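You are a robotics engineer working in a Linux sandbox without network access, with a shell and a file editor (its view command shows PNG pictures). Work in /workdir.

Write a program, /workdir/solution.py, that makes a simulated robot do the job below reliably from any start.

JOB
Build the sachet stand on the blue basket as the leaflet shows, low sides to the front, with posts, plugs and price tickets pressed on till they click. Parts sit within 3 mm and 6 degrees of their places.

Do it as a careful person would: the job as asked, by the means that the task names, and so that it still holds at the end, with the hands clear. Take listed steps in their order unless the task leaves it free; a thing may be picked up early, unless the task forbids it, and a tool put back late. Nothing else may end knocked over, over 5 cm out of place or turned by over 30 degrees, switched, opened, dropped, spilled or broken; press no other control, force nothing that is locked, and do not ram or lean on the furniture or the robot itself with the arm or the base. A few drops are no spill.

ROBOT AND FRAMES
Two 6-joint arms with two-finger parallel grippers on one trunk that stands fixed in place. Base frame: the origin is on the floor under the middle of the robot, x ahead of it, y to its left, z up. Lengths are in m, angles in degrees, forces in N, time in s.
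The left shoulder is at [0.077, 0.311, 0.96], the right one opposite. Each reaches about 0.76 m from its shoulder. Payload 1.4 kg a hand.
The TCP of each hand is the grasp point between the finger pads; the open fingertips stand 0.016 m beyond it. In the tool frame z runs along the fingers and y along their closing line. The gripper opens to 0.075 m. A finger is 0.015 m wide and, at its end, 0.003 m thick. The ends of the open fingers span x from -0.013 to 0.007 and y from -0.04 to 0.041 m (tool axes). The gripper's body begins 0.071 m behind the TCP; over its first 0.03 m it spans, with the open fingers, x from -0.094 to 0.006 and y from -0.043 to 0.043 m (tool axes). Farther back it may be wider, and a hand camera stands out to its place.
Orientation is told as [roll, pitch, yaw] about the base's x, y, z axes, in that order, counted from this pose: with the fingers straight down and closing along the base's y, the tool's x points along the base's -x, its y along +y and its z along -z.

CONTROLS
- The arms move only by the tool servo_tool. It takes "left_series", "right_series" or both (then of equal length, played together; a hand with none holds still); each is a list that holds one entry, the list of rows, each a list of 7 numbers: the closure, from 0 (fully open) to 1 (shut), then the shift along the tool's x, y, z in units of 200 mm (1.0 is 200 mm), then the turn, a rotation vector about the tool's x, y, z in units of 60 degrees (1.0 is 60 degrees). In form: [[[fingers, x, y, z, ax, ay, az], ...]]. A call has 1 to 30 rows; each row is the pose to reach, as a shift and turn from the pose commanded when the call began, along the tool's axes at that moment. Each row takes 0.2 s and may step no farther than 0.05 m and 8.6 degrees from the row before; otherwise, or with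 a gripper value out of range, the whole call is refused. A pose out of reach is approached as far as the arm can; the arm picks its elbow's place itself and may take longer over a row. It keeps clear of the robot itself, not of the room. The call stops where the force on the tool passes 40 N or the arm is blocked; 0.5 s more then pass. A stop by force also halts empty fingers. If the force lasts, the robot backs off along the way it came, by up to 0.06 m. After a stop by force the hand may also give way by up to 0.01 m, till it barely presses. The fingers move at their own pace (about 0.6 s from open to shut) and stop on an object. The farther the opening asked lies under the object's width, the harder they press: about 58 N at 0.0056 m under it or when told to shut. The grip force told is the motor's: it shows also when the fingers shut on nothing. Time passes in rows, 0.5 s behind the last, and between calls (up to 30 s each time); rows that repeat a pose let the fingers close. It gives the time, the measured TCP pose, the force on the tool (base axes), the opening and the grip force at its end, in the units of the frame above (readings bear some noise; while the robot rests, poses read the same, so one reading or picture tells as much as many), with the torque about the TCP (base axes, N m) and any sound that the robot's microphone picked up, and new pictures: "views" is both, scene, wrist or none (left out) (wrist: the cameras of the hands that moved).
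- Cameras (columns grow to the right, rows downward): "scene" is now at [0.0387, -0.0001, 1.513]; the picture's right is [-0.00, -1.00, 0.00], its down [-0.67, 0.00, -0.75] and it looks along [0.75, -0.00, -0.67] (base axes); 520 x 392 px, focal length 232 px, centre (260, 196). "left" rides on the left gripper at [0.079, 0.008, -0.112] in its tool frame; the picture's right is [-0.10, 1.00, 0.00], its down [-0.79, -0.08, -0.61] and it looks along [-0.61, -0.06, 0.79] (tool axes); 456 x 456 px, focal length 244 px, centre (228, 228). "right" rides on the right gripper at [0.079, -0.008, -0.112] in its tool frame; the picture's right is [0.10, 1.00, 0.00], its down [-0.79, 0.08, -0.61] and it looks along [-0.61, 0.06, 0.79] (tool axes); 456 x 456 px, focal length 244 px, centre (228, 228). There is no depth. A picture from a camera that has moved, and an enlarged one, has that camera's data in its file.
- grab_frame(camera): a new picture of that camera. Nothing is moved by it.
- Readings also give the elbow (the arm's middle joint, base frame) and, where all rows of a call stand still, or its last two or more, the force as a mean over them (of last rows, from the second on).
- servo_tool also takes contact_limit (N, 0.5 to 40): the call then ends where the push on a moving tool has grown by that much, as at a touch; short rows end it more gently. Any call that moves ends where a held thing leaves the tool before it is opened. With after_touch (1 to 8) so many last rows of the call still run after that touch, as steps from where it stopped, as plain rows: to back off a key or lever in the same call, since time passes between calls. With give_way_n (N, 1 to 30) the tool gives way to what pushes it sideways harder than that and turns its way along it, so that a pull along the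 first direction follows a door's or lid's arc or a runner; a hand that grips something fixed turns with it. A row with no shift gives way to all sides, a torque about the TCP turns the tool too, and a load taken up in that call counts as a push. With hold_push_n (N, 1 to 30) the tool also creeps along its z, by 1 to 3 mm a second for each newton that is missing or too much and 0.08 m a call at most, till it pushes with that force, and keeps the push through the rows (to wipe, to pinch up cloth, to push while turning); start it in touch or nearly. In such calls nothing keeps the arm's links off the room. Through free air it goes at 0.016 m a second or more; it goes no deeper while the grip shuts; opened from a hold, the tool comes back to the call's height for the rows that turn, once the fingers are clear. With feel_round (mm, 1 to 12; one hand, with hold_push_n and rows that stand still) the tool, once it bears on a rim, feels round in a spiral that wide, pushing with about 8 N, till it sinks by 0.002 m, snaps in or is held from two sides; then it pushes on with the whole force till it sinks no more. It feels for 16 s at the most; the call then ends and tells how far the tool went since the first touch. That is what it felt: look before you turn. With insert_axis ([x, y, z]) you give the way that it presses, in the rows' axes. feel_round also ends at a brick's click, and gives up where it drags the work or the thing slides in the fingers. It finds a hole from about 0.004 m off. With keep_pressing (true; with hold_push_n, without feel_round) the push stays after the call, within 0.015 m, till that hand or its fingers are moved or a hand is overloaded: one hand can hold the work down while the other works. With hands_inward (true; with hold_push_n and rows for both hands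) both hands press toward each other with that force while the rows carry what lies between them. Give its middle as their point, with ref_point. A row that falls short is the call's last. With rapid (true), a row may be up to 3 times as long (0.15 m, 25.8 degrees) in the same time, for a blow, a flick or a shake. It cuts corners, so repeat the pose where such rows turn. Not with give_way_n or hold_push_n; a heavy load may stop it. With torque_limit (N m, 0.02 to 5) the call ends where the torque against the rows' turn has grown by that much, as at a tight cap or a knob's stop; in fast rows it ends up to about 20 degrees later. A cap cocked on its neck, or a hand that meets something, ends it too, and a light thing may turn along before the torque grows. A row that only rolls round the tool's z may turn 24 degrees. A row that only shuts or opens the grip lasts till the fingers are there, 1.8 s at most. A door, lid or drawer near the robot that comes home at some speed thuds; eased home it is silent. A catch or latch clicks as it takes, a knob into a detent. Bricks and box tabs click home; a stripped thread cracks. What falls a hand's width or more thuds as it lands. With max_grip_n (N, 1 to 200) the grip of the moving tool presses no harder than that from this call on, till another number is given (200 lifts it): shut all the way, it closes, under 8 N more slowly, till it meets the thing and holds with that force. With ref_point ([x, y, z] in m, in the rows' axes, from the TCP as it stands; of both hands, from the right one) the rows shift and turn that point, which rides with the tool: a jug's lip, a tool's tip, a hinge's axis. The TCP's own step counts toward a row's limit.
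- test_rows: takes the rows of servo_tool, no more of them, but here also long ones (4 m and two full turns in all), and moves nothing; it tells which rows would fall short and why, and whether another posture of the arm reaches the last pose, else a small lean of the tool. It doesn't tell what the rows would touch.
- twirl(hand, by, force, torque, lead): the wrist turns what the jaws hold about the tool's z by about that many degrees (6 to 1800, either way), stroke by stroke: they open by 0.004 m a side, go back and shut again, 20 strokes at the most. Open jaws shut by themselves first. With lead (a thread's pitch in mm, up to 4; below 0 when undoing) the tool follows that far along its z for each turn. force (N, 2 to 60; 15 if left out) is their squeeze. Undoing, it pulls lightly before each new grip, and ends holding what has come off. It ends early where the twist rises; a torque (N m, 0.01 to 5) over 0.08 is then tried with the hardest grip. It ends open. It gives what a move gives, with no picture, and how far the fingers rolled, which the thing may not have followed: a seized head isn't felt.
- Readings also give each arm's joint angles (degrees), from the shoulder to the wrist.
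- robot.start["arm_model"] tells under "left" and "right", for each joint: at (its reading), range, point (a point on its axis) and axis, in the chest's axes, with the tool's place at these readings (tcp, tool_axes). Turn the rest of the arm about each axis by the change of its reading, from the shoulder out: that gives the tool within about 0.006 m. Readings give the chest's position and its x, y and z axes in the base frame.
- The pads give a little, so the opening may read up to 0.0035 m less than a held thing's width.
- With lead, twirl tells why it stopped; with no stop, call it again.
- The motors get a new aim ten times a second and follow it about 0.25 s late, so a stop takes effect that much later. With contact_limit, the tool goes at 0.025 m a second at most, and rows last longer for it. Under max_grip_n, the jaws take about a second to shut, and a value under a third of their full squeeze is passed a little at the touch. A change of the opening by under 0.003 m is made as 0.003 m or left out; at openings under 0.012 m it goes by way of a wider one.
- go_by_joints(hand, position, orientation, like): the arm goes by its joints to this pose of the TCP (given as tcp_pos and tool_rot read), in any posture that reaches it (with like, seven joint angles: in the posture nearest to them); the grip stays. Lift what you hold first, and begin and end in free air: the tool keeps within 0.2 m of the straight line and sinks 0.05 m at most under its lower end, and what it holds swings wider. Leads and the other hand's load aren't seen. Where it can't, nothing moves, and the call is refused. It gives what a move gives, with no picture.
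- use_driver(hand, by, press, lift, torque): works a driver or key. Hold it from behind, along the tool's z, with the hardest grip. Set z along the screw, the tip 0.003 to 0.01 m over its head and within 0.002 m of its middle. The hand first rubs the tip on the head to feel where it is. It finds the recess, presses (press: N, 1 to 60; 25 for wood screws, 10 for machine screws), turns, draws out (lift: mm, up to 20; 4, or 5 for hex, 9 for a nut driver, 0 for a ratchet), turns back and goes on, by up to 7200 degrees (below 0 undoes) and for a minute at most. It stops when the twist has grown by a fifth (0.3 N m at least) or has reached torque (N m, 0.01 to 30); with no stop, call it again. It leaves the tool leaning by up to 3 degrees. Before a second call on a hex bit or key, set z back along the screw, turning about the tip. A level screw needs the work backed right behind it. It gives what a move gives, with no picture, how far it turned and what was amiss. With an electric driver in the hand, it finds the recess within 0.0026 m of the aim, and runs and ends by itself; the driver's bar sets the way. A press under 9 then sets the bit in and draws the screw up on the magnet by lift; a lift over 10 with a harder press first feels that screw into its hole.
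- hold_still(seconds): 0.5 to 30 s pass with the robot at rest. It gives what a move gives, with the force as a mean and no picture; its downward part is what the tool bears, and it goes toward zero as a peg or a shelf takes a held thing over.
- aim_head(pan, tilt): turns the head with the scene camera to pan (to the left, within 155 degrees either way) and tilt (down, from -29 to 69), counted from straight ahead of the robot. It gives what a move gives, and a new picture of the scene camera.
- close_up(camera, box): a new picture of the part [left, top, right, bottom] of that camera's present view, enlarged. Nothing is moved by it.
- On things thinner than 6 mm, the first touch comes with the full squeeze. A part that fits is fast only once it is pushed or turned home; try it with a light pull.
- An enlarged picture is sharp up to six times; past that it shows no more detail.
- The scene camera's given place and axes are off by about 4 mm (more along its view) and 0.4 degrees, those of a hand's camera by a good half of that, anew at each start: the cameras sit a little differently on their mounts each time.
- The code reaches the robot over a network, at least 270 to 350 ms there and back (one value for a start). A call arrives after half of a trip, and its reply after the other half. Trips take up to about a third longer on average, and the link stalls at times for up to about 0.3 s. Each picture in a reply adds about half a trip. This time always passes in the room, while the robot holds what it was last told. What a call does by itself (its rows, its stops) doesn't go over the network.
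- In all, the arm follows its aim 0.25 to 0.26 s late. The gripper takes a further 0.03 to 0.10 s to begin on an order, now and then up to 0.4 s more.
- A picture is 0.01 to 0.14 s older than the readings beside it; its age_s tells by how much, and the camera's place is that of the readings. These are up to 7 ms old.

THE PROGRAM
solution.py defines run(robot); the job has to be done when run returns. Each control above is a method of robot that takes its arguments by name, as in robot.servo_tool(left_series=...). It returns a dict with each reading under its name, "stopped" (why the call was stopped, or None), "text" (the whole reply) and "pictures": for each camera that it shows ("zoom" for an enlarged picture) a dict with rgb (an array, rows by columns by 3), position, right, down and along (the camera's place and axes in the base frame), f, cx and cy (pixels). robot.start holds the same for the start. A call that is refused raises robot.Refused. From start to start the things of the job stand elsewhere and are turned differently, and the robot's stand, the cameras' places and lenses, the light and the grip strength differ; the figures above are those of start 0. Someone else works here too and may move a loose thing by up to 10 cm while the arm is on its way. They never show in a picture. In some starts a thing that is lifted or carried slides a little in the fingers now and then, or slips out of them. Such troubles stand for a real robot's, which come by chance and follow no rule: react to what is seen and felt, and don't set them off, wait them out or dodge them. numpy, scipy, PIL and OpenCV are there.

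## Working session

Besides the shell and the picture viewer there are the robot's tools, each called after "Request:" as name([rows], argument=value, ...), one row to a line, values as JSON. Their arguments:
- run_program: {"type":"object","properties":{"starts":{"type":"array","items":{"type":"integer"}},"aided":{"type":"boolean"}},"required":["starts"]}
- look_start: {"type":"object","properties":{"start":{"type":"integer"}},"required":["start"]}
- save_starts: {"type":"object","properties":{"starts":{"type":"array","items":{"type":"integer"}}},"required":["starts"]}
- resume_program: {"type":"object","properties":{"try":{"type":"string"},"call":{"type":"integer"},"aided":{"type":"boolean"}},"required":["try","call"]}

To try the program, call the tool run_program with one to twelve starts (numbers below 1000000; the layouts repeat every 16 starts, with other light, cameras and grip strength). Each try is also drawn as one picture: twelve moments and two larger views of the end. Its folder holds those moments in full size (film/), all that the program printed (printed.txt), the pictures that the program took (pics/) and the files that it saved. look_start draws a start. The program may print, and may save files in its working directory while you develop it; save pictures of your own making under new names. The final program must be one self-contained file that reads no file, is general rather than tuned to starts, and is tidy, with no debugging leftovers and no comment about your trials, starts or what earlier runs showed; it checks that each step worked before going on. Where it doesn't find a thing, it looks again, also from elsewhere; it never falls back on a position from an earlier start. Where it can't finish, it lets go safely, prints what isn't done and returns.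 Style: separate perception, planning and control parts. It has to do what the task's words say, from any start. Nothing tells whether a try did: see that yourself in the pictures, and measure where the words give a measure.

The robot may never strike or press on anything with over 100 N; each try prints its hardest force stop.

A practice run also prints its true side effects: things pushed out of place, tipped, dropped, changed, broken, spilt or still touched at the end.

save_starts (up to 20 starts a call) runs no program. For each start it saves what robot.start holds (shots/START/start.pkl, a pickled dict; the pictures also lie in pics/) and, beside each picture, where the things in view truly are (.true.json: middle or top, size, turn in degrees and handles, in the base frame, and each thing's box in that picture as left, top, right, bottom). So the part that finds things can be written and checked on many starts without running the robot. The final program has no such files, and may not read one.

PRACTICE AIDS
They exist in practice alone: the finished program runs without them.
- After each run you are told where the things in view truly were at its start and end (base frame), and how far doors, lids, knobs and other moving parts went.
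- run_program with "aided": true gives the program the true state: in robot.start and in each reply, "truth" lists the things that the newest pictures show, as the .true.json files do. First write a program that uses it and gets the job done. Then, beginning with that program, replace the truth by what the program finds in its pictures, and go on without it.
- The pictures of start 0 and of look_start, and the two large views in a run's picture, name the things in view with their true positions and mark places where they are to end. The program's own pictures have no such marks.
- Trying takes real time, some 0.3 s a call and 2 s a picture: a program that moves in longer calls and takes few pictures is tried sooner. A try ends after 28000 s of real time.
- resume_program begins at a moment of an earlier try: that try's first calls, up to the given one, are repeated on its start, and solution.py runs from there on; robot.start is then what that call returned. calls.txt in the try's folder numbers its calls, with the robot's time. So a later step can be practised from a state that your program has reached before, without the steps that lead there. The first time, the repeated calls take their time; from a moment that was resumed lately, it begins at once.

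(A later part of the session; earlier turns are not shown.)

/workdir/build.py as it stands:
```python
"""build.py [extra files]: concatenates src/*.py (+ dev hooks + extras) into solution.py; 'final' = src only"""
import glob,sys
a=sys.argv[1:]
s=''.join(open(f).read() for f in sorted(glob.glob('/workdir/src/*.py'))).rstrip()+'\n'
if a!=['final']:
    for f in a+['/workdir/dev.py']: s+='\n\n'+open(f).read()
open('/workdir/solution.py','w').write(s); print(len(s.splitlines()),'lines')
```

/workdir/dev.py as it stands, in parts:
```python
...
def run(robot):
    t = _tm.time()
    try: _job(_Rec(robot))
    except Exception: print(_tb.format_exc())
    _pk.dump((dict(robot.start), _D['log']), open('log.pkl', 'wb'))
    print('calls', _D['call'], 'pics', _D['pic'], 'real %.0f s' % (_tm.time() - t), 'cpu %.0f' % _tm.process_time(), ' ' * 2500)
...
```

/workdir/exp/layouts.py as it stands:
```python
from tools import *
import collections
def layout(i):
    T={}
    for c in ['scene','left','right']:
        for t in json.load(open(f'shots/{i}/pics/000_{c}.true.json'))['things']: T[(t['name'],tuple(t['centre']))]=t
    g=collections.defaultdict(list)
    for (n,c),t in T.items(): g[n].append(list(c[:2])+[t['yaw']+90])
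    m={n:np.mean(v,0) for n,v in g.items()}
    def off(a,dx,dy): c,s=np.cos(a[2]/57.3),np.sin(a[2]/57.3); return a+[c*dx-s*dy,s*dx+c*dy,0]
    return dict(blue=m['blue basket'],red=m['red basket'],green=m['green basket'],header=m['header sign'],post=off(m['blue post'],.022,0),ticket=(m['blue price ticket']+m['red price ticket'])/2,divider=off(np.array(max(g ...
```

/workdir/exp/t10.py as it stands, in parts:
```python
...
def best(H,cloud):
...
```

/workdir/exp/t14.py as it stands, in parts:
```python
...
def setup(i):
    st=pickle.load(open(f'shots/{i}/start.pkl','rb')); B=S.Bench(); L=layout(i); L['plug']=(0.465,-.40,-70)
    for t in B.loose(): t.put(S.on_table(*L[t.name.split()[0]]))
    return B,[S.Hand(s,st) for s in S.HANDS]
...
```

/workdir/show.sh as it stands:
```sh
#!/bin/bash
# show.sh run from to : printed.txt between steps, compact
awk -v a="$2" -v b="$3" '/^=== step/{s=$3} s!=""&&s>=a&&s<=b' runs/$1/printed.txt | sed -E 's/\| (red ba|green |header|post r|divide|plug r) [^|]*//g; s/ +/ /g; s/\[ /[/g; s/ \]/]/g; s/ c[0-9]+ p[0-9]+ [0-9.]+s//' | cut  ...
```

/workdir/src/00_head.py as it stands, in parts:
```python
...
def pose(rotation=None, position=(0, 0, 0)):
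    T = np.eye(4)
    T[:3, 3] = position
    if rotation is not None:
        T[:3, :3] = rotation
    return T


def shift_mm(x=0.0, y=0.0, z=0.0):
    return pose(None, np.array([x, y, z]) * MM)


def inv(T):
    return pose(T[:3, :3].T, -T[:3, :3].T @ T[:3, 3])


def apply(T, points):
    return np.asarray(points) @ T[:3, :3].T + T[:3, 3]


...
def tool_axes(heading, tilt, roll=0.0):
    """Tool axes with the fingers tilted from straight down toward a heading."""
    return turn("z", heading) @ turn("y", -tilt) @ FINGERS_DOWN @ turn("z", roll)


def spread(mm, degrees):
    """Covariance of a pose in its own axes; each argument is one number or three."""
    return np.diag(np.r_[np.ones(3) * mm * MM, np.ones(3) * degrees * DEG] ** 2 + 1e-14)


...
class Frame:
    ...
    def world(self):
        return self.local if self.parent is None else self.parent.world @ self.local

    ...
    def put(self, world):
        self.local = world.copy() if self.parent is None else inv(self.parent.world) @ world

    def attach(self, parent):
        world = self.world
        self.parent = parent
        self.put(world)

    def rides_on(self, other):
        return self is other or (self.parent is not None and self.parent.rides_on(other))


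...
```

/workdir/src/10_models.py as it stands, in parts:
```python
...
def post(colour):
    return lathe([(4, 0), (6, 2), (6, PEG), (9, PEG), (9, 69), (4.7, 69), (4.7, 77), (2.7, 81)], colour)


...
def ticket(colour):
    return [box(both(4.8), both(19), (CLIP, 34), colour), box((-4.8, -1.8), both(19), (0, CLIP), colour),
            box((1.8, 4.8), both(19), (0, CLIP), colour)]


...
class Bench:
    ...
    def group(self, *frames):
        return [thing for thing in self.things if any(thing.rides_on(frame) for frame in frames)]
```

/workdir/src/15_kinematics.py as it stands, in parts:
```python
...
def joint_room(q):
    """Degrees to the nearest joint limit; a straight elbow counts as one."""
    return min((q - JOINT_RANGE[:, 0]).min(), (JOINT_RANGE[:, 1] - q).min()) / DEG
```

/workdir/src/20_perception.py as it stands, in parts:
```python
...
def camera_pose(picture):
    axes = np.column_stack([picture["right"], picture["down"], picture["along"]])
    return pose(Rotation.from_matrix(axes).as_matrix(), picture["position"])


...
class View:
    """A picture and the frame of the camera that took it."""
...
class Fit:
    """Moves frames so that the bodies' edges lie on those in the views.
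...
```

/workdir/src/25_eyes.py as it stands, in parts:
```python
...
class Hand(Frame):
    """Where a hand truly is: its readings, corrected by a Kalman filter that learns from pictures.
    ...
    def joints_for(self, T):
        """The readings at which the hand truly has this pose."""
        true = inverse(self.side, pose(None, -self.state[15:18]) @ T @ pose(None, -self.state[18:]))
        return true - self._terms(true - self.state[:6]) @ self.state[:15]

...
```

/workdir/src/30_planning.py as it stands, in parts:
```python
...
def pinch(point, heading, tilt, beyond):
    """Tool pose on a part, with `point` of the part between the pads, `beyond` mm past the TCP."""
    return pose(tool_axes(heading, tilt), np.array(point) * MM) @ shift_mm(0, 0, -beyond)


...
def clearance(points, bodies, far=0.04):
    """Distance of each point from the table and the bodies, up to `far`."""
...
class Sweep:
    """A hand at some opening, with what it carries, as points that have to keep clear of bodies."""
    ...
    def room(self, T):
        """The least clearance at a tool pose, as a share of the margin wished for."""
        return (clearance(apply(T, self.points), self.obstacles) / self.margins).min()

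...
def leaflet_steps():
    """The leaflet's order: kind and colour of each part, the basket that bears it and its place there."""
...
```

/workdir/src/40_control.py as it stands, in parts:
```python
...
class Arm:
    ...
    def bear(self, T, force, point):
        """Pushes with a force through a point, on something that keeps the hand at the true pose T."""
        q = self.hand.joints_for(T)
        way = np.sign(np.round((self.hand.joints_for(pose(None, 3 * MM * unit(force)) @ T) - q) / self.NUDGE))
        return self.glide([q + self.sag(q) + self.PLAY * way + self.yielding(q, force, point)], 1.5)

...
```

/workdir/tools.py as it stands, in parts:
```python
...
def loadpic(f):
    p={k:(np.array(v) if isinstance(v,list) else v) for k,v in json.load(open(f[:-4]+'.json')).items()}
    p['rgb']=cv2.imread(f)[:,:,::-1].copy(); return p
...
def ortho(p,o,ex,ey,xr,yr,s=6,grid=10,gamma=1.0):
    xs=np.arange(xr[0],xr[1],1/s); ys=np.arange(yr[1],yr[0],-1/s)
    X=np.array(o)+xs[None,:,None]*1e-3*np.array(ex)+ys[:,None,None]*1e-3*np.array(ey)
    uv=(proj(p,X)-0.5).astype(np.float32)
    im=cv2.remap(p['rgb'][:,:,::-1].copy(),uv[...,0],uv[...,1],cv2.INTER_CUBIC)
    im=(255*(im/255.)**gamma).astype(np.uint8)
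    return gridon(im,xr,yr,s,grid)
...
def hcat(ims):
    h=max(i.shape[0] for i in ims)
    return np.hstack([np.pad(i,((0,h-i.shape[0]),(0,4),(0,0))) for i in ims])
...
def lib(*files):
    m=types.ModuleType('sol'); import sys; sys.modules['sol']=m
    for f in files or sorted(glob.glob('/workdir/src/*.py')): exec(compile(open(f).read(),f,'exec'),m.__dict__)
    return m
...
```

View /workdir/pics/m.png

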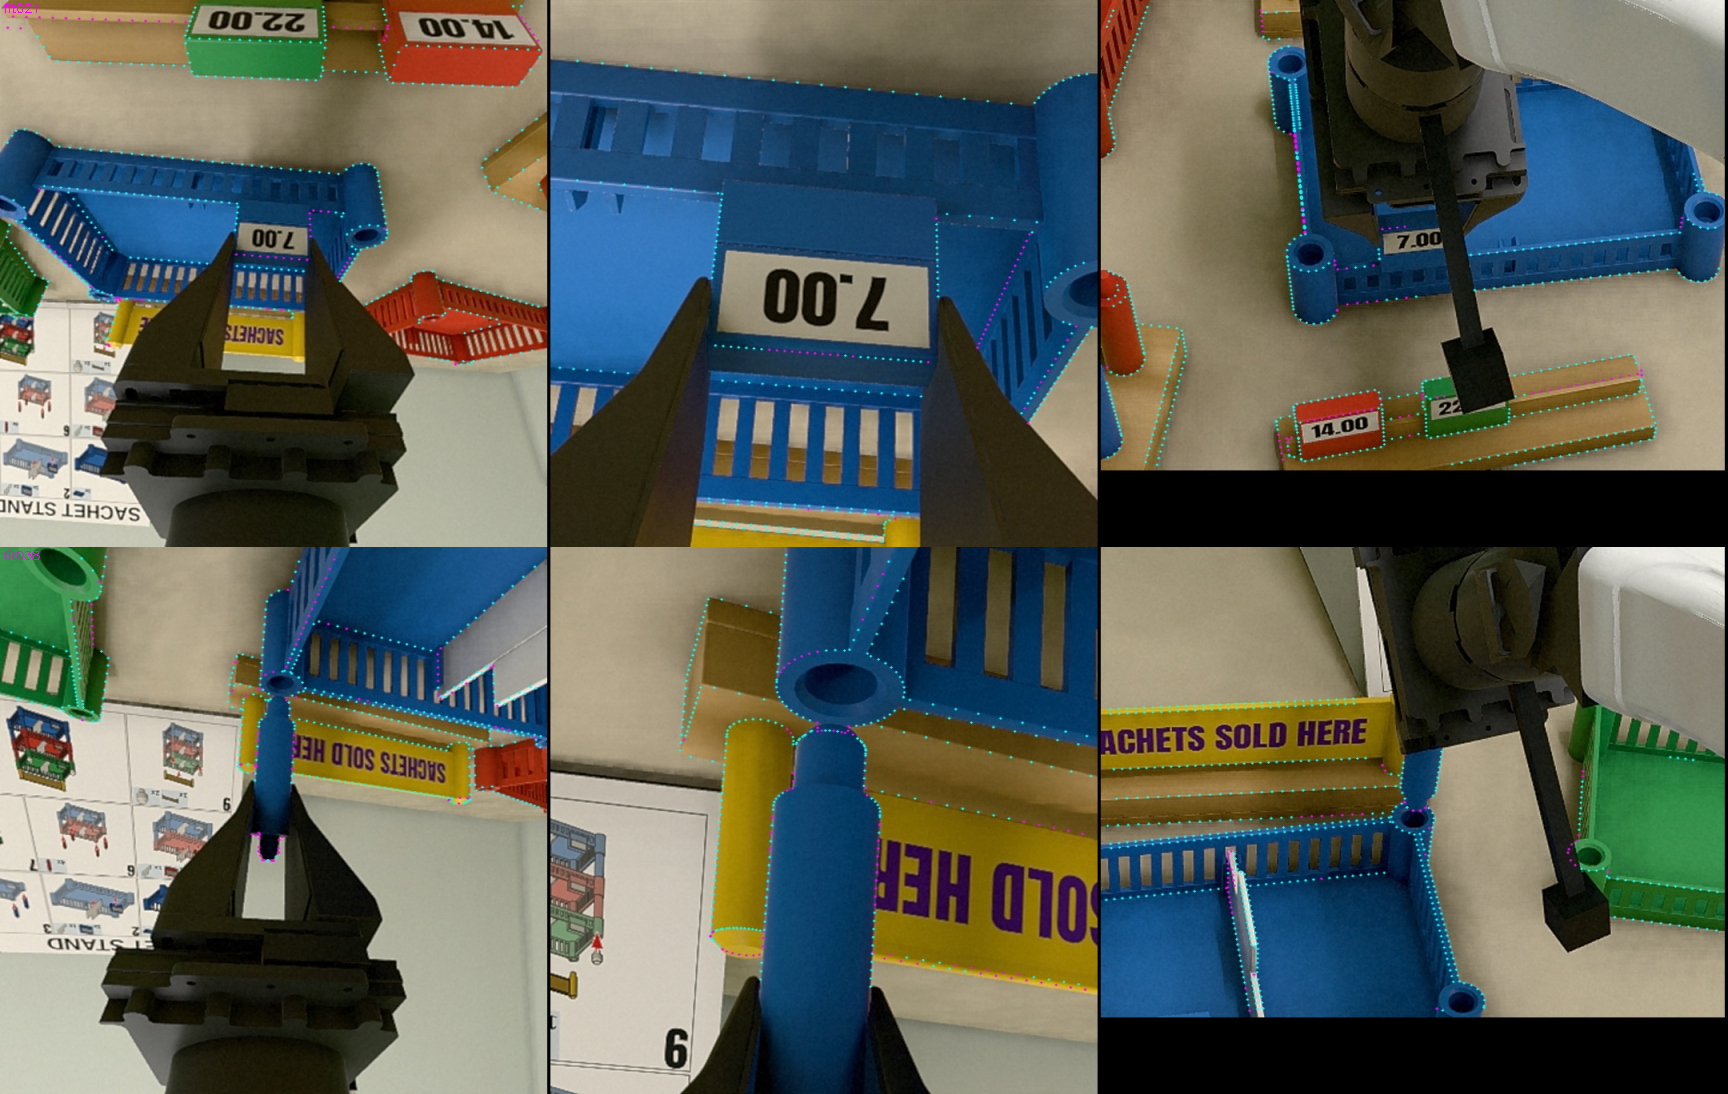

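```bash
cd /workdir
cat > exp/t15.py <<'E'
from tools import *
S=lib(*sorted(glob.glob('src/[012]*.py'))); F=S.Frame
st,L=pickle.load(open('runs/011_start11/log.pkl','rb'))
out=[]
for f,sol,G,xr,yr,off in(('052_zoom',S.ticket('blue'),((0,0,30.5),24,9),(-25,25),(-5,40),-4.8),('146_zoom',S.post('blue'),((0,0,55),44,4),(-15,15),(-6,39),0)):
    p=loadpic(f'runs/011_start11/pics/{f}.png'); h=S.Hand('right',st); h.local=S.camera_pose(p)@S.inv(h.mount)
    g=S.pose(S.tool_axes(0,G[1]),np.array(G[0])*1e-3)@S.shift_mm(0,0,-G[2]); t=F('t',sol,S.inv(g),h)
    v=S.View(p,h.camera,1.); fit=S.Fit([v],[t],[t],{t:S.spread([.7,2,2],.5)}).run(); T=t.world
    c=h.camera.world; p.update(position=c[:3,3])
    out.append(ortho(p,S.apply(T,[off*1e-3,0,0]),-T[:3,1],T[:3,2],xr,yr,12,5,.6))
cv2.imwrite('pics/m.png',hcat(out+[cv2.imread('runs/011_start11/pics/080_zoom.png')[::-1,::-1]]))
E
./py exp/t15.py
```

```text
(no output)
```

View /workdir/pics/m.png

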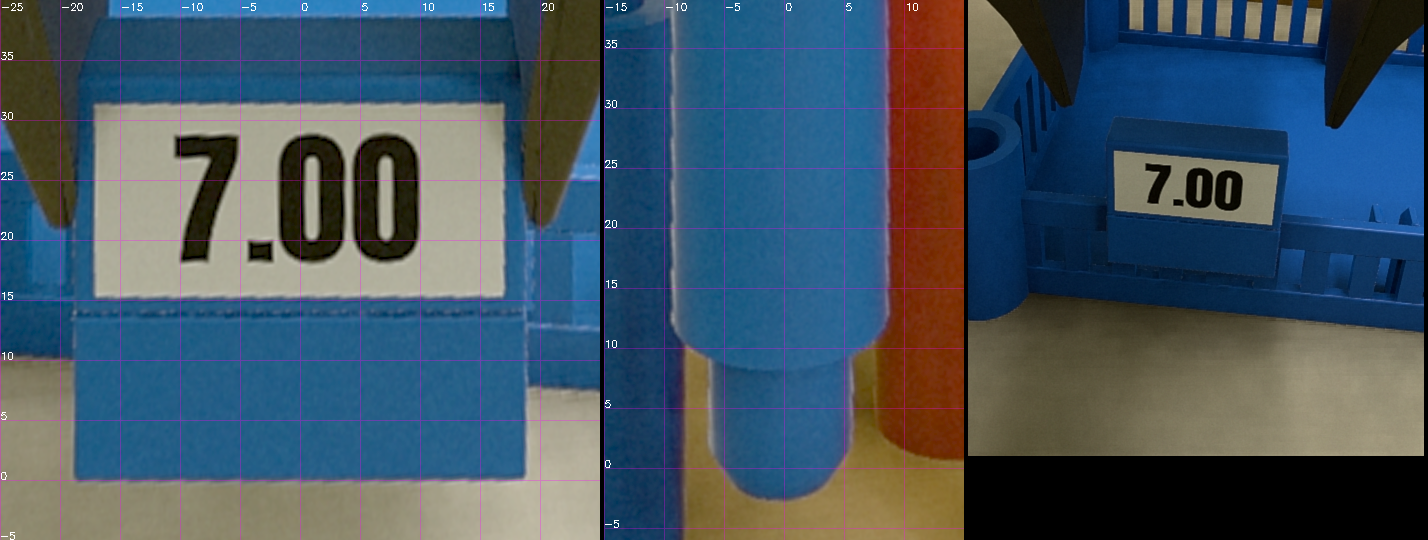

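```bash
cd /workdir && cat > exp/t16.py <<'E'
from t14 import *
def grasps():
    for end in(-1,1):
        for hd in range(0,71,10):
            for tilt in(56,60,64,68,71):
                a=hd/57.3; bey=max(4,16+1-(8*np.sin(a)-1.8)/np.cos(a)-3)
                yield end,hd,tilt,S.pinch((0,95*end,55),-hd*end,tilt,bey)
for i in range(16):
    B,H=setup(i)
    for kind,col,car,at in S.leaflet_steps():
        part=[t for t in B.things if t.kind==kind and t.colour==col and not t.rides_on(B.stand)][0]
        if kind=='header': break
        part.attach(B.baskets[car]); part.local=S.shift_mm(*at)
    W0=B.stand.world.copy(); res=[]
    sh=sorted([(x,y) for x in range(-60,1,15) for y in range(-195,196,15)],key=lambda v:np.hypot(*v))
    others=[t for t in B.things if not t.rides_on(B.stand)]
    sh=[s for s in sh if S.clearance(S.apply(S.shift_mm(*s,10)@W0,B.stand.skin),others).min()>.004]
    for h in H:
        sw=S.Sweep(h,.028,B.group(B.stand)); sw0=S.Sweep(h,.028,[t for t in others if t is not part]); best={}
        for end,hd,tilt,g in grasps():
            T=part.world@g; r=S.joint_room(h.joints_for(T))
            if r<12 or sw0.room(T)<.4: continue
            for s in sh:
                B.stand.put(S.shift_mm(*s)@W0)
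                if sw.room(T)>.4:
                    for key,ok in(('any',1),('good',hd>=30 and r>20)):
                        if ok: best[key]=min(best.get(key,(999,)),(round(np.hypot(*s)),s,'RL'[end>0],hd,tilt,round(r)))
                    break
        res.append(h.side[0]+str({k:v[1:] for k,v in best.items()}).replace(' ','').replace("'",''))
    print(i,*res,flush=True)
E
./py exp/t16.py
```

```text
0 l{any:((0,-30),L,30,71,15)} r{any:((-15,15),R,40,71,20),good:((-30,0),R,30,68,29)}
1 l{any:((-15,0),L,30,64,12),good:((-15,0),L,30,68,25)} r{any:((-15,0),R,50,71,13),good:((-15,15),R,40,64,23)}
2 l{} r{any:((0,30),R,50,68,20),good:((0,30),R,50,68,20)}
3 l{} r{any:((0,0),R,0,56,20),good:((0,0),R,30,68,26)}
4 l{} r{any:((0,0),R,60,68,20),good:((0,0),R,60,71,26)}
5 l{any:((0,0),L,60,71,15),good:((-15,0),L,50,64,21)} r{any:((-15,15),R,40,71,19),good:((-30,0),R,30,68,31)}
6 l{any:((-30,-30),L,30,68,19),good:((-30,-30),L,30,71,26)} r{any:((-15,15),R,40,64,16),good:((-15,15),R,40,68,26)}
7 l{any:((0,-15),L,30,71,12)} r{any:((-30,30),R,50,68,22),good:((-30,30),R,50,68,22)}
8 l{any:((-30,0),L,50,71,17),good:((-15,-30),L,40,68,28)} r{any:((0,15),R,50,71,26),good:((0,15),R,50,71,26)}
9 l{any:((0,-30),L,40,71,22),good:((0,-30),L,40,71,22)} r{any:((-15,0),R,30,71,20)}
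10 l{any:((-15,-75),L,50,71,15)} r{any:((-30,-105),L,20,68,18)}
11 l{any:((-15,-15),L,40,68,22),good:((-15,-15),L,40,68,22)} r{any:((-15,15),R,50,64,24),good:((-15,15),R,50,64,24)}
12 l{} r{any:((0,0),R,10,68,19)}
13 l{any:((0,-60),L,30,71,18)} r{any:((-15,0),R,40,68,18),good:((-15,0),R,40,71,25)}
14 l{any:((0,0),L,30,71,17)} r{any:((0,30),R,30,68,22),good:((0,30),R,30,68,22)}
15 l{} r{any:((-15,15),R,70,71,15),good:((0,30),R,60,68,31)}
```

```bash
cd /workdir && ls && wc -l src/*.py dev.py build.py && cat src/00_head.py
```

```text
build.py
dev.py
exp
mont.py
pics
py
runs
shots
show.sh
solution.py
src
start0
tools.py
  235 src/00_head.py
  159 src/10_models.py
   53 src/15_kinematics.py
  284 src/20_perception.py
  229 src/25_eyes.py
  153 src/30_planning.py
  115 src/40_control.py
  136 src/50_job.py
   59 dev.py
    7 build.py
 1430 total
"""Builds the three-tier sachet stand with two soft, roughly calibrated arms.

Parts of this file: geometry, models, perception, planning, control, the job.
Poses are 4x4 matrices in metres; the shapes of things are written in millimetres.
"""
import itertools
from collections import namedtuple
from functools import cached_property

import cv2
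import numpy as np
from scipy.spatial import ConvexHull
from scipy.spatial.transform import Rotation

MM = 1e-3
DEG = np.pi / 180
TABLE_Z = 0.74
HANDS = ("left", "right")


# ======================================================================================
# Geometry
# ======================================================================================

FINGERS_DOWN = np.diag([-1.0, 1.0, -1.0])
UP = np.array([0.0, 0.0, 1.0])


def pose(rotation=None, position=(0, 0, 0)):
    T = np.eye(4)
    T[:3, 3] = position
    if rotation is not None:
        T[:3, :3] = rotation
    return T


def shift_mm(x=0.0, y=0.0, z=0.0):
    return pose(None, np.array([x, y, z]) * MM)


def inv(T):
    return pose(T[:3, :3].T, -T[:3, :3].T @ T[:3, 3])


def apply(T, points):
    return np.asarray(points) @ T[:3, :3].T + T[:3, 3]


def turn(axis, degrees):
    i, j = {"x": (1, 2), "y": (2, 0), "z": (0, 1)}[axis]
    R = np.eye(3)
    R[i, i] = R[j, j] = np.cos(degrees * DEG)
    R[j, i] = np.sin(degrees * DEG)
    R[i, j] = -R[j, i]
    return R


def from_vector(v):
    """Pose from (shift, rotation vector)."""
    return pose(Rotation.from_rotvec(v[3:]).as_matrix(), v[:3])


def to_vector(T):
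    return np.r_[T[:3, 3], Rotation.from_matrix(T[:3, :3]).as_rotvec()]


def between(A, B, share):
    return A @ from_vector(share * to_vector(inv(A) @ B))


def unit(v):
    return v / np.maximum(np.linalg.norm(v, axis=-1, keepdims=True), 1e-12)


def on_table(x, y, yaw):
    return pose(turn("z", yaw), (x, y, TABLE_Z))


def yaw_of(T):
    return np.arctan2(T[1, 0], T[0, 0]) / DEG


def lean_of(T):
    return np.arccos(np.clip(T[2, 2], -1, 1)) / DEG


def tool_axes(heading, tilt, roll=0.0):
    """Tool axes with the fingers tilted from straight down toward a heading."""
    return turn("z", heading) @ turn("y", -tilt) @ FINGERS_DOWN @ turn("z", roll)


def spread(mm, degrees):
    """Covariance of a pose in its own axes; each argument is one number or three."""
    return np.diag(np.r_[np.ones(3) * mm * MM, np.ones(3) * degrees * DEG] ** 2 + 1e-14)


def ball_round(points):
    centre = (points.min(0) + points.max(0)) / 2
    return centre, np.linalg.norm(points - centre, axis=1).max()


class Frame:
    """A pose that rides on a parent frame, with the solids that ride on it."""

    def __init__(self, name, solids=(), local=None, parent=None):
        self.name, self.solids, self.parent = name, list(solids), parent
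        self.local = np.eye(4) if local is None else local

    @property
    def world(self):
        return self.local if self.parent is None else self.parent.world @ self.local

    @property
    def root(self):
        return self if self.parent is None else self.parent.root

    @cached_property
    def corners(self):
        return np.vstack([solid.corners for solid in self.solids])

    @cached_property
    def ball(self):
        return ball_round(self.corners)

    @cached_property
    def skin(self):
        return surface_points(self.solids, 4 if self.ball[1] < 0.08 else 9)

    def put(self, world):
        self.local = world.copy() if self.parent is None else inv(self.parent.world) @ world

    def attach(self, parent):
        world = self.world
        self.parent = parent
        self.put(world)

    def rides_on(self, other):
        return self is other or (self.parent is not None and self.parent.rides_on(other))


class Solid:
    """A convex piece of one colour. Only `traced` pieces are exact enough to be fitted."""

    def __init__(self, corners_mm, colour, traced=True):
        self.corners = np.asarray(corners_mm, float) * MM
        self.colour, self.traced = colour, traced
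        hull = ConvexHull(self.corners)
        self.planes = np.unique(np.round(hull.equations, 7), axis=0)
        self.ball = ball_round(self.corners)
        self.edges = sorted({
            tuple(sorted(np.delete(simplex, k)))
            for face, simplex in enumerate(hull.simplices)
            for k, other in enumerate(hull.neighbors[face])
            if hull.equations[face, :3] @ hull.equations[other, :3] < 0.9999})

    def distance(self, points):
        """Lower bound of the distance of points from the solid; negative inside."""
        return (points @ self.planes[:, :3].T + self.planes[:, 3]).max(-1)

    def hit(self, eye, rays, shrink):
        """Distance along each ray to the solid (inf at a miss) and the normal there."""
        slope = rays @ self.planes[:, :3].T + 1e-13
        reach = -(self.planes[:, :3] @ eye + self.planes[:, 3] + shrink) / slope
        entries = np.where(slope < 0, reach, -np.inf)
        entry, leave = entries.max(1), np.where(slope > 0, reach, np.inf).min(1)
        return np.where((entry < leave) & (entry > 0), entry, np.inf), self.planes[entries.argmax(1), :3]

    def outline(self, eye, step):
        """Points and tangents of all lines that may show as edges from the eye."""
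        return _joined([_line(self.corners[i], self.corners[j], step) for i, j in self.edges])


class Round(Solid):
    """An upright cylinder or blunt cone."""

    def __init__(self, x, y, bottom, top, colour, traced=True):
        angles = np.arange(16) * np.pi / 8
        super().__init__([(x + r * np.cos(a), y + r * np.sin(a), z) for r, z in (bottom, top) for a in angles],
                         colour, traced)
        self.rings = [(np.array([x, y, z]) * MM, r * MM) for r, z in (bottom, top)]

    def hit(self, eye, rays, shrink):
        (c0, r0), (c1, r1) = self.rings
        start, height = eye - c0, c1[2] - c0[2]
        flare = (r1 - r0) / height
        radius = r0 - shrink + flare * start[2]
        a = rays[:, 0] ** 2 + rays[:, 1] ** 2 - (flare * rays[:, 2]) ** 2 + 1e-13
        b = rays[:, :2] @ start[:2] - flare * rays[:, 2] * radius
        c = start[:2] @ start[:2] - radius ** 2
        ends = (np.array([[shrink], [height - shrink]]) - start[2]) / (rays[:, 2] + 1e-13)
        near, far = ends.min(0), ends.max(0)
        on_end = a * near ** 2 + 2 * b * near + c <= 0
        root = b * b - a * c
        side = (-b - np.sqrt(np.abs(root))) / a
        reach = np.where(on_end, near, np.where((root > 0) & (side > near) & (side < far), side, np.inf))
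        normals = unit(np.c_[unit(start[:2] + side[:, None] * rays[:, :2]), np.full(len(rays), -flare)])
        normals[on_end] = UP * np.sign(start[2])
        return np.where(reach > 0, reach, np.inf), normals

    def outline(self, eye, step):
        (c0, r0), (c1, r1) = self.rings
        lines = [_circle(centre, r, step) for centre, r in self.rings]
        away = eye - c0
        cosine = (r0 + (r1 - r0) * away[2] / (c1[2] - c0[2])) / max(np.hypot(*away[:2]), 1e-9)
        if abs(cosine) < 1:
            for angle in np.arctan2(away[1], away[0]) + np.arccos(cosine) * np.array([-1, 1]):
                out = np.array([np.cos(angle), np.sin(angle), 0])
                lines.append(_line(c0 + r0 * out, c1 + r1 * out, step))
        return _joined(lines)


def _line(a, b, step):
    count = int(np.clip(round(np.linalg.norm(b - a) / step), 1, 40))
    return a + np.outer((np.arange(count) + 0.5) / count, b - a), np.tile(unit(b - a), (count, 1))


def _circle(centre, radius, step):
    count = int(np.clip(2 * np.pi * radius / step, 8, 48))
    a = np.arange(count) * 2 * np.pi / count
    return centre + radius * np.c_[np.cos(a), np.sin(a), 0 * a], np.c_[-np.sin(a), np.cos(a), 0 * a]


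def _joined(lines):
    return tuple(np.vstack(column) for column in zip(*lines))


def box(xs, ys, zs, colour, traced=True):
    return Solid(list(itertools.product(xs, ys, zs)), colour, traced)


def lathe(profile, colour, x=0.0, y=0.0):
    """Round pieces from a profile of (radius, height) points."""
    return [Round(x, y, a, b, colour) for a, b in zip(profile, profile[1:]) if b[1] > a[1]]
```

```bash
cd /workdir && cat src/10_models.py src/15_kinematics.py
```

```text
# ======================================================================================
# Models. Origins lie in the middle of a thing's foot; x points to its back, y to its left.
# ======================================================================================

TIERS = ("blue", "red", "green")
CORNERS = {"rear left": (60, 95), "rear right": (60, -95), "front left": (-60, 95), "front right": (-60, -95)}
RIM = 44.0
LOW_RIM = 30.0
FLOOR = 4.0
PEG = 13.0
TIER = 100.0
CLIP = 18.0
TICKET_LEFT = 45.0


def both(half):
    return -half, half


def basket(colour):
    solids = [box(both(61.5), both(96.5), (0, FLOOR), colour)]
    for xs, ys, top in (((58.5, 61.5), both(85), RIM), ((-61.5, -58.5), both(85), LOW_RIM),
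                        (both(50), (93.5, 96.5), RIM), (both(50), (-96.5, -93.5), RIM)):
        solids += [box(xs, ys, (FLOOR, 8), colour), box(xs, ys, (8, top - 6), colour, False),
                   box(xs, ys, (top - 6, top), colour)]
    for x, y in CORNERS.values():
        solids += lathe([(11, 0), (11, RIM)], colour, x, y)
    return solids


def post(colour):
    return lathe([(4, 0), (6, 2), (6, PEG), (9, PEG), (9, 69), (4.7, 69), (4.7, 77), (2.7, 81)], colour)


def plug():
    return lathe([(4, 0), (6, 2), (6, PEG), (11, PEG), (11, 26.2), (8, 31.2)], "white")


def ticket(colour):
    return [box(both(4.8), both(19), (CLIP, 34), colour), box((-4.8, -1.8), both(19), (0, CLIP), colour),
            box((1.8, 4.8), both(19), (0, CLIP), colour)]


def divider():
    return [box(both(57.5), both(1.5), (0, 30), "white"), box(both(24), both(1.5), (30, 52), "white")]


def header():
    legs = [lathe([(3, 0), (5, 3), (5, PEG), (8, PEG), (8, 63), (5.5, 65.3)], "yellow", 0, y) for y in both(95)]
    return legs[0] + legs[1] + [box(both(1.8), both(88), (21, 62), "yellow")]


def post_rack():
    return [box(both(42), both(82), (0, 21), "wood")]


def ticket_rack():
    return [box(both(20), both(85), (0, 11.7), "wood"), box(both(1.5), both(82), (11.7, 29.3), "wood")]


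def divider_rack():
    rails = [box(both(40), (y + side * 2, y + side * 8), (8, 20), "wood") for y in (-40, 0, 40) for side in (-1, 1)]
    return [box(both(45), both(60), (0, 8), "wood")] + rails


def plug_rack():
    return [box(both(22), both(42), (0, 21), "wood")]


def header_rack():
    return [box(both(16), both(112), (0, 21), "wood")]


def finger(side):
    """One finger in the tool's axes, with its pad in the plane y = 0."""
    cuts = [(12.3, -3.3, -0.8, 1.8), (0, -16.6, -0.2, 3.9), (-15, -30.7, 0.7, 6.8), (-35, -51.2, 2.5, 15.3),
            (-44, -68, 3, 21), (-50, -95, 3, 22), (-58, -95, 3, 22)]
    rings = [[(x, side * y, z) for x in (7.7, back) for y in (inner, outer)] for z, back, inner, outer in cuts]
    return [Solid(a + b, "dark", traced=k < 3) for k, (a, b) in enumerate(zip(rings, rings[1:]))]


def palm():
    """The gripper behind its fingers, in the tool's axes."""
    return [box((-95, 7), both(48), (-72, -54), "dark", False), box((-94, 6), both(43), (-86, -72), "dark", False),
            Round(-44, 0, (31, -200), (31, -86), "dark", False), box((-15, 72), both(8), (-125, -117), "dark", False)]


def camera_case():
    return [box(both(11), both(11), (-22, -1), "dark", False)]


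def forearm():
    """The forearm in the axes of the elbow."""
    return [Round(-60, 0, (34, 0), (34, 280), "dark", False)]


def wrist():
    return [box(both(45), both(40), (-30, 105), "dark", False)]


def surface_points(solids, spacing_mm):
    """Points spread over the faces of solids."""
    step, points = spacing_mm * MM, []
    for solid in solids:
        for a, b, c in solid.corners[ConvexHull(solid.corners).simplices]:
            count = int(np.linalg.norm([a - b, b - c, c - a], axis=1).max() / step) + 1
            i, j = np.triu_indices(count + 1)
            points.append((np.outer(i, a) + np.outer(j - i, b) + np.outer(count - j, c)) / count)
    points = np.vstack([solid.corners for solid in solids] + points)
    return points[np.unique(np.floor(points / step), axis=0, return_index=True)[1]]


# How each kind of part is handled: the width where it is held and the opening that goes round it,
# how far the fingers reach down it, how deep it goes in, where it goes in (all mm), its weight
# (N), whether it clicks, and the turn (degrees) after which it looks the same.
Kind = namedtuple("Kind", "width opening overlap depth feet weight clicks symmetry")
KINDS = {
    "basket": Kind(3, 20, 28, 12, list(CORNERS.values()), 0.8, False, 360),
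    "post": Kind(18, 32, 42, PEG, [(0, 0)], 0.1, True, 10),
    "plug": Kind(22, 36, 17, PEG, [(0, 0)], 0.1, True, 10),
    "ticket": Kind(38, 51, 15, CLIP, [(0, -19), (0, 19)], 0.1, True, 360),
    "divider": Kind(3, 20, 22, 26, [(-57, 0), (57, 0)], 0.2, False, 180),
    "header": Kind(16, 28, 22, PEG, [(0, -95), (0, 95)], 0.4, False, 360),
}


class Thing(Frame):
    """A part or a rack. `doubt` is the covariance of its pose on what carries it."""

    def __init__(self, kind, solids, parent=None, at=(0, 0, 0)):
        self.kind, self.colour = kind, solids[0].colour
        super().__init__(kind if self.colour == "wood" else f"{self.colour} {kind}", solids, shift_mm(*at), parent)
        self.doubt = spread(0.1, 0.1)


class Bench:
    """The kit on the table: three baskets and five racks with their parts."""

    def __init__(self):
        self.baskets = {colour: Thing("basket", basket(colour)) for colour in TIERS}
        self.stand = self.baskets["blue"]
        racks = [Thing("header rack", header_rack()), Thing("post rack", post_rack()),
                 Thing("ticket rack", ticket_rack()), Thing("divider rack", divider_rack()),
                 Thing("plug rack", plug_rack())]
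        self.things = [*self.baskets.values(), *racks, Thing("header", header(), racks[0], (0, 0, 8))]
        self.things += [Thing("post", post(colour), racks[1], (x, y, 8))
                        for x, colour in ((-22, "blue"), (22, "red")) for y in (-60, -20, 20, 60)]
        self.things += [Thing("ticket", ticket(colour), racks[2], (0, y, 12))
                        for y, colour in ((-58, "blue"), (0, "green"), (58, "red"))]
        self.things += [Thing("divider", divider(), racks[3], (0, y, 8)) for y in (-40, 0, 40)]
        self.things += [Thing("plug", plug(), racks[4], (0, y, 8)) for y in both(22)]

    def loose(self):
        return [thing for thing in self.things if thing.parent is None]

    def group(self, *frames):
        return [thing for thing in self.things if any(thing.rides_on(frame) for frame in frames)]


# ======================================================================================
# The arm. Joints: heading, shoulder, elbow, wrist pitch, wrist yaw, roll (radians).
# ======================================================================================

ARM_BASE = {"left": np.array([0.06, 0.3, 0.96]), "right": np.array([0.06, -0.3, 0.96])}
JOINT_AXES = "zyyyxz"
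LINKS = np.array([[20, 0, 0], [0, 0, 264], [-60, 0, 245], [0, 0, 74], [0, 0, 0], [44, 0, 166.6]]) * MM
JOINT_RANGE = np.array([[-140, 140], [-88, 118], [14, 175], [-88, 88], [-88, 88], [-118, 118]]) * DEG


def chain(hand, q):
    """Poses of the six joints and of the tool."""
    poses = [pose(None, ARM_BASE[hand])]
    for axis, angle, link in zip(JOINT_AXES, q, LINKS):
        poses[-1] = poses[-1] @ pose(turn(axis, angle / DEG))
        poses.append(poses[-1] @ pose(None, link))
    return poses


def forward(hand, q):
    return chain(hand, q)[-1]


def jacobian(hand, q):
    """Motion of the tool along and about its own axes per joint."""
    *joints, tool = chain(hand, q)
    local = np.array([inv(tool) @ T for T in joints])
    axes = np.array([T[:3, "xyz".index(axis)] for T, axis in zip(local, JOINT_AXES)])
    return np.c_[np.cross(local[:, :3, 3], axes), axes].T


def inverse(hand, T):
    """Joint angles for a tool pose; out of reach, those of the straight arm."""
    wrist = T[:3, 3] - T[:3, :3] @ LINKS[5] - ARM_BASE[hand]
    heading = np.arctan2(wrist[1], wrist[0])
    R = turn("z", -heading / DEG) @ T[:3, :3]
    pitch = np.arctan2(R[0, 2], R[2, 2]) % (2 * np.pi)
    out = np.hypot(*wrist[:2]) - LINKS[0, 0] - LINKS[3, 2] * np.sin(pitch)
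    up = wrist[2] - LINKS[3, 2] * np.cos(pitch)
    upper, fore = LINKS[1, 2], np.linalg.norm(LINKS[2])
    cosine = np.clip((out ** 2 + up ** 2 - upper ** 2 - fore ** 2) / (2 * upper * fore), -1, 1)
    bend = np.arccos(cosine)
    shoulder = np.arctan2(out, up) - np.arctan2(fore * np.sin(bend), upper + fore * cosine)
    elbow = bend - np.arctan2(LINKS[2, 0], LINKS[2, 2])
    return np.array([heading, shoulder, elbow, pitch - shoulder - elbow,
                     -np.arcsin(np.clip(R[1, 2], -1, 1)), np.arctan2(R[1, 0], R[1, 1])])


def joint_room(q):
    """Degrees to the nearest joint limit; a straight elbow counts as one."""
    return min((q - JOINT_RANGE[:, 0]).min(), (JOINT_RANGE[:, 1] - q).min()) / DEG
```

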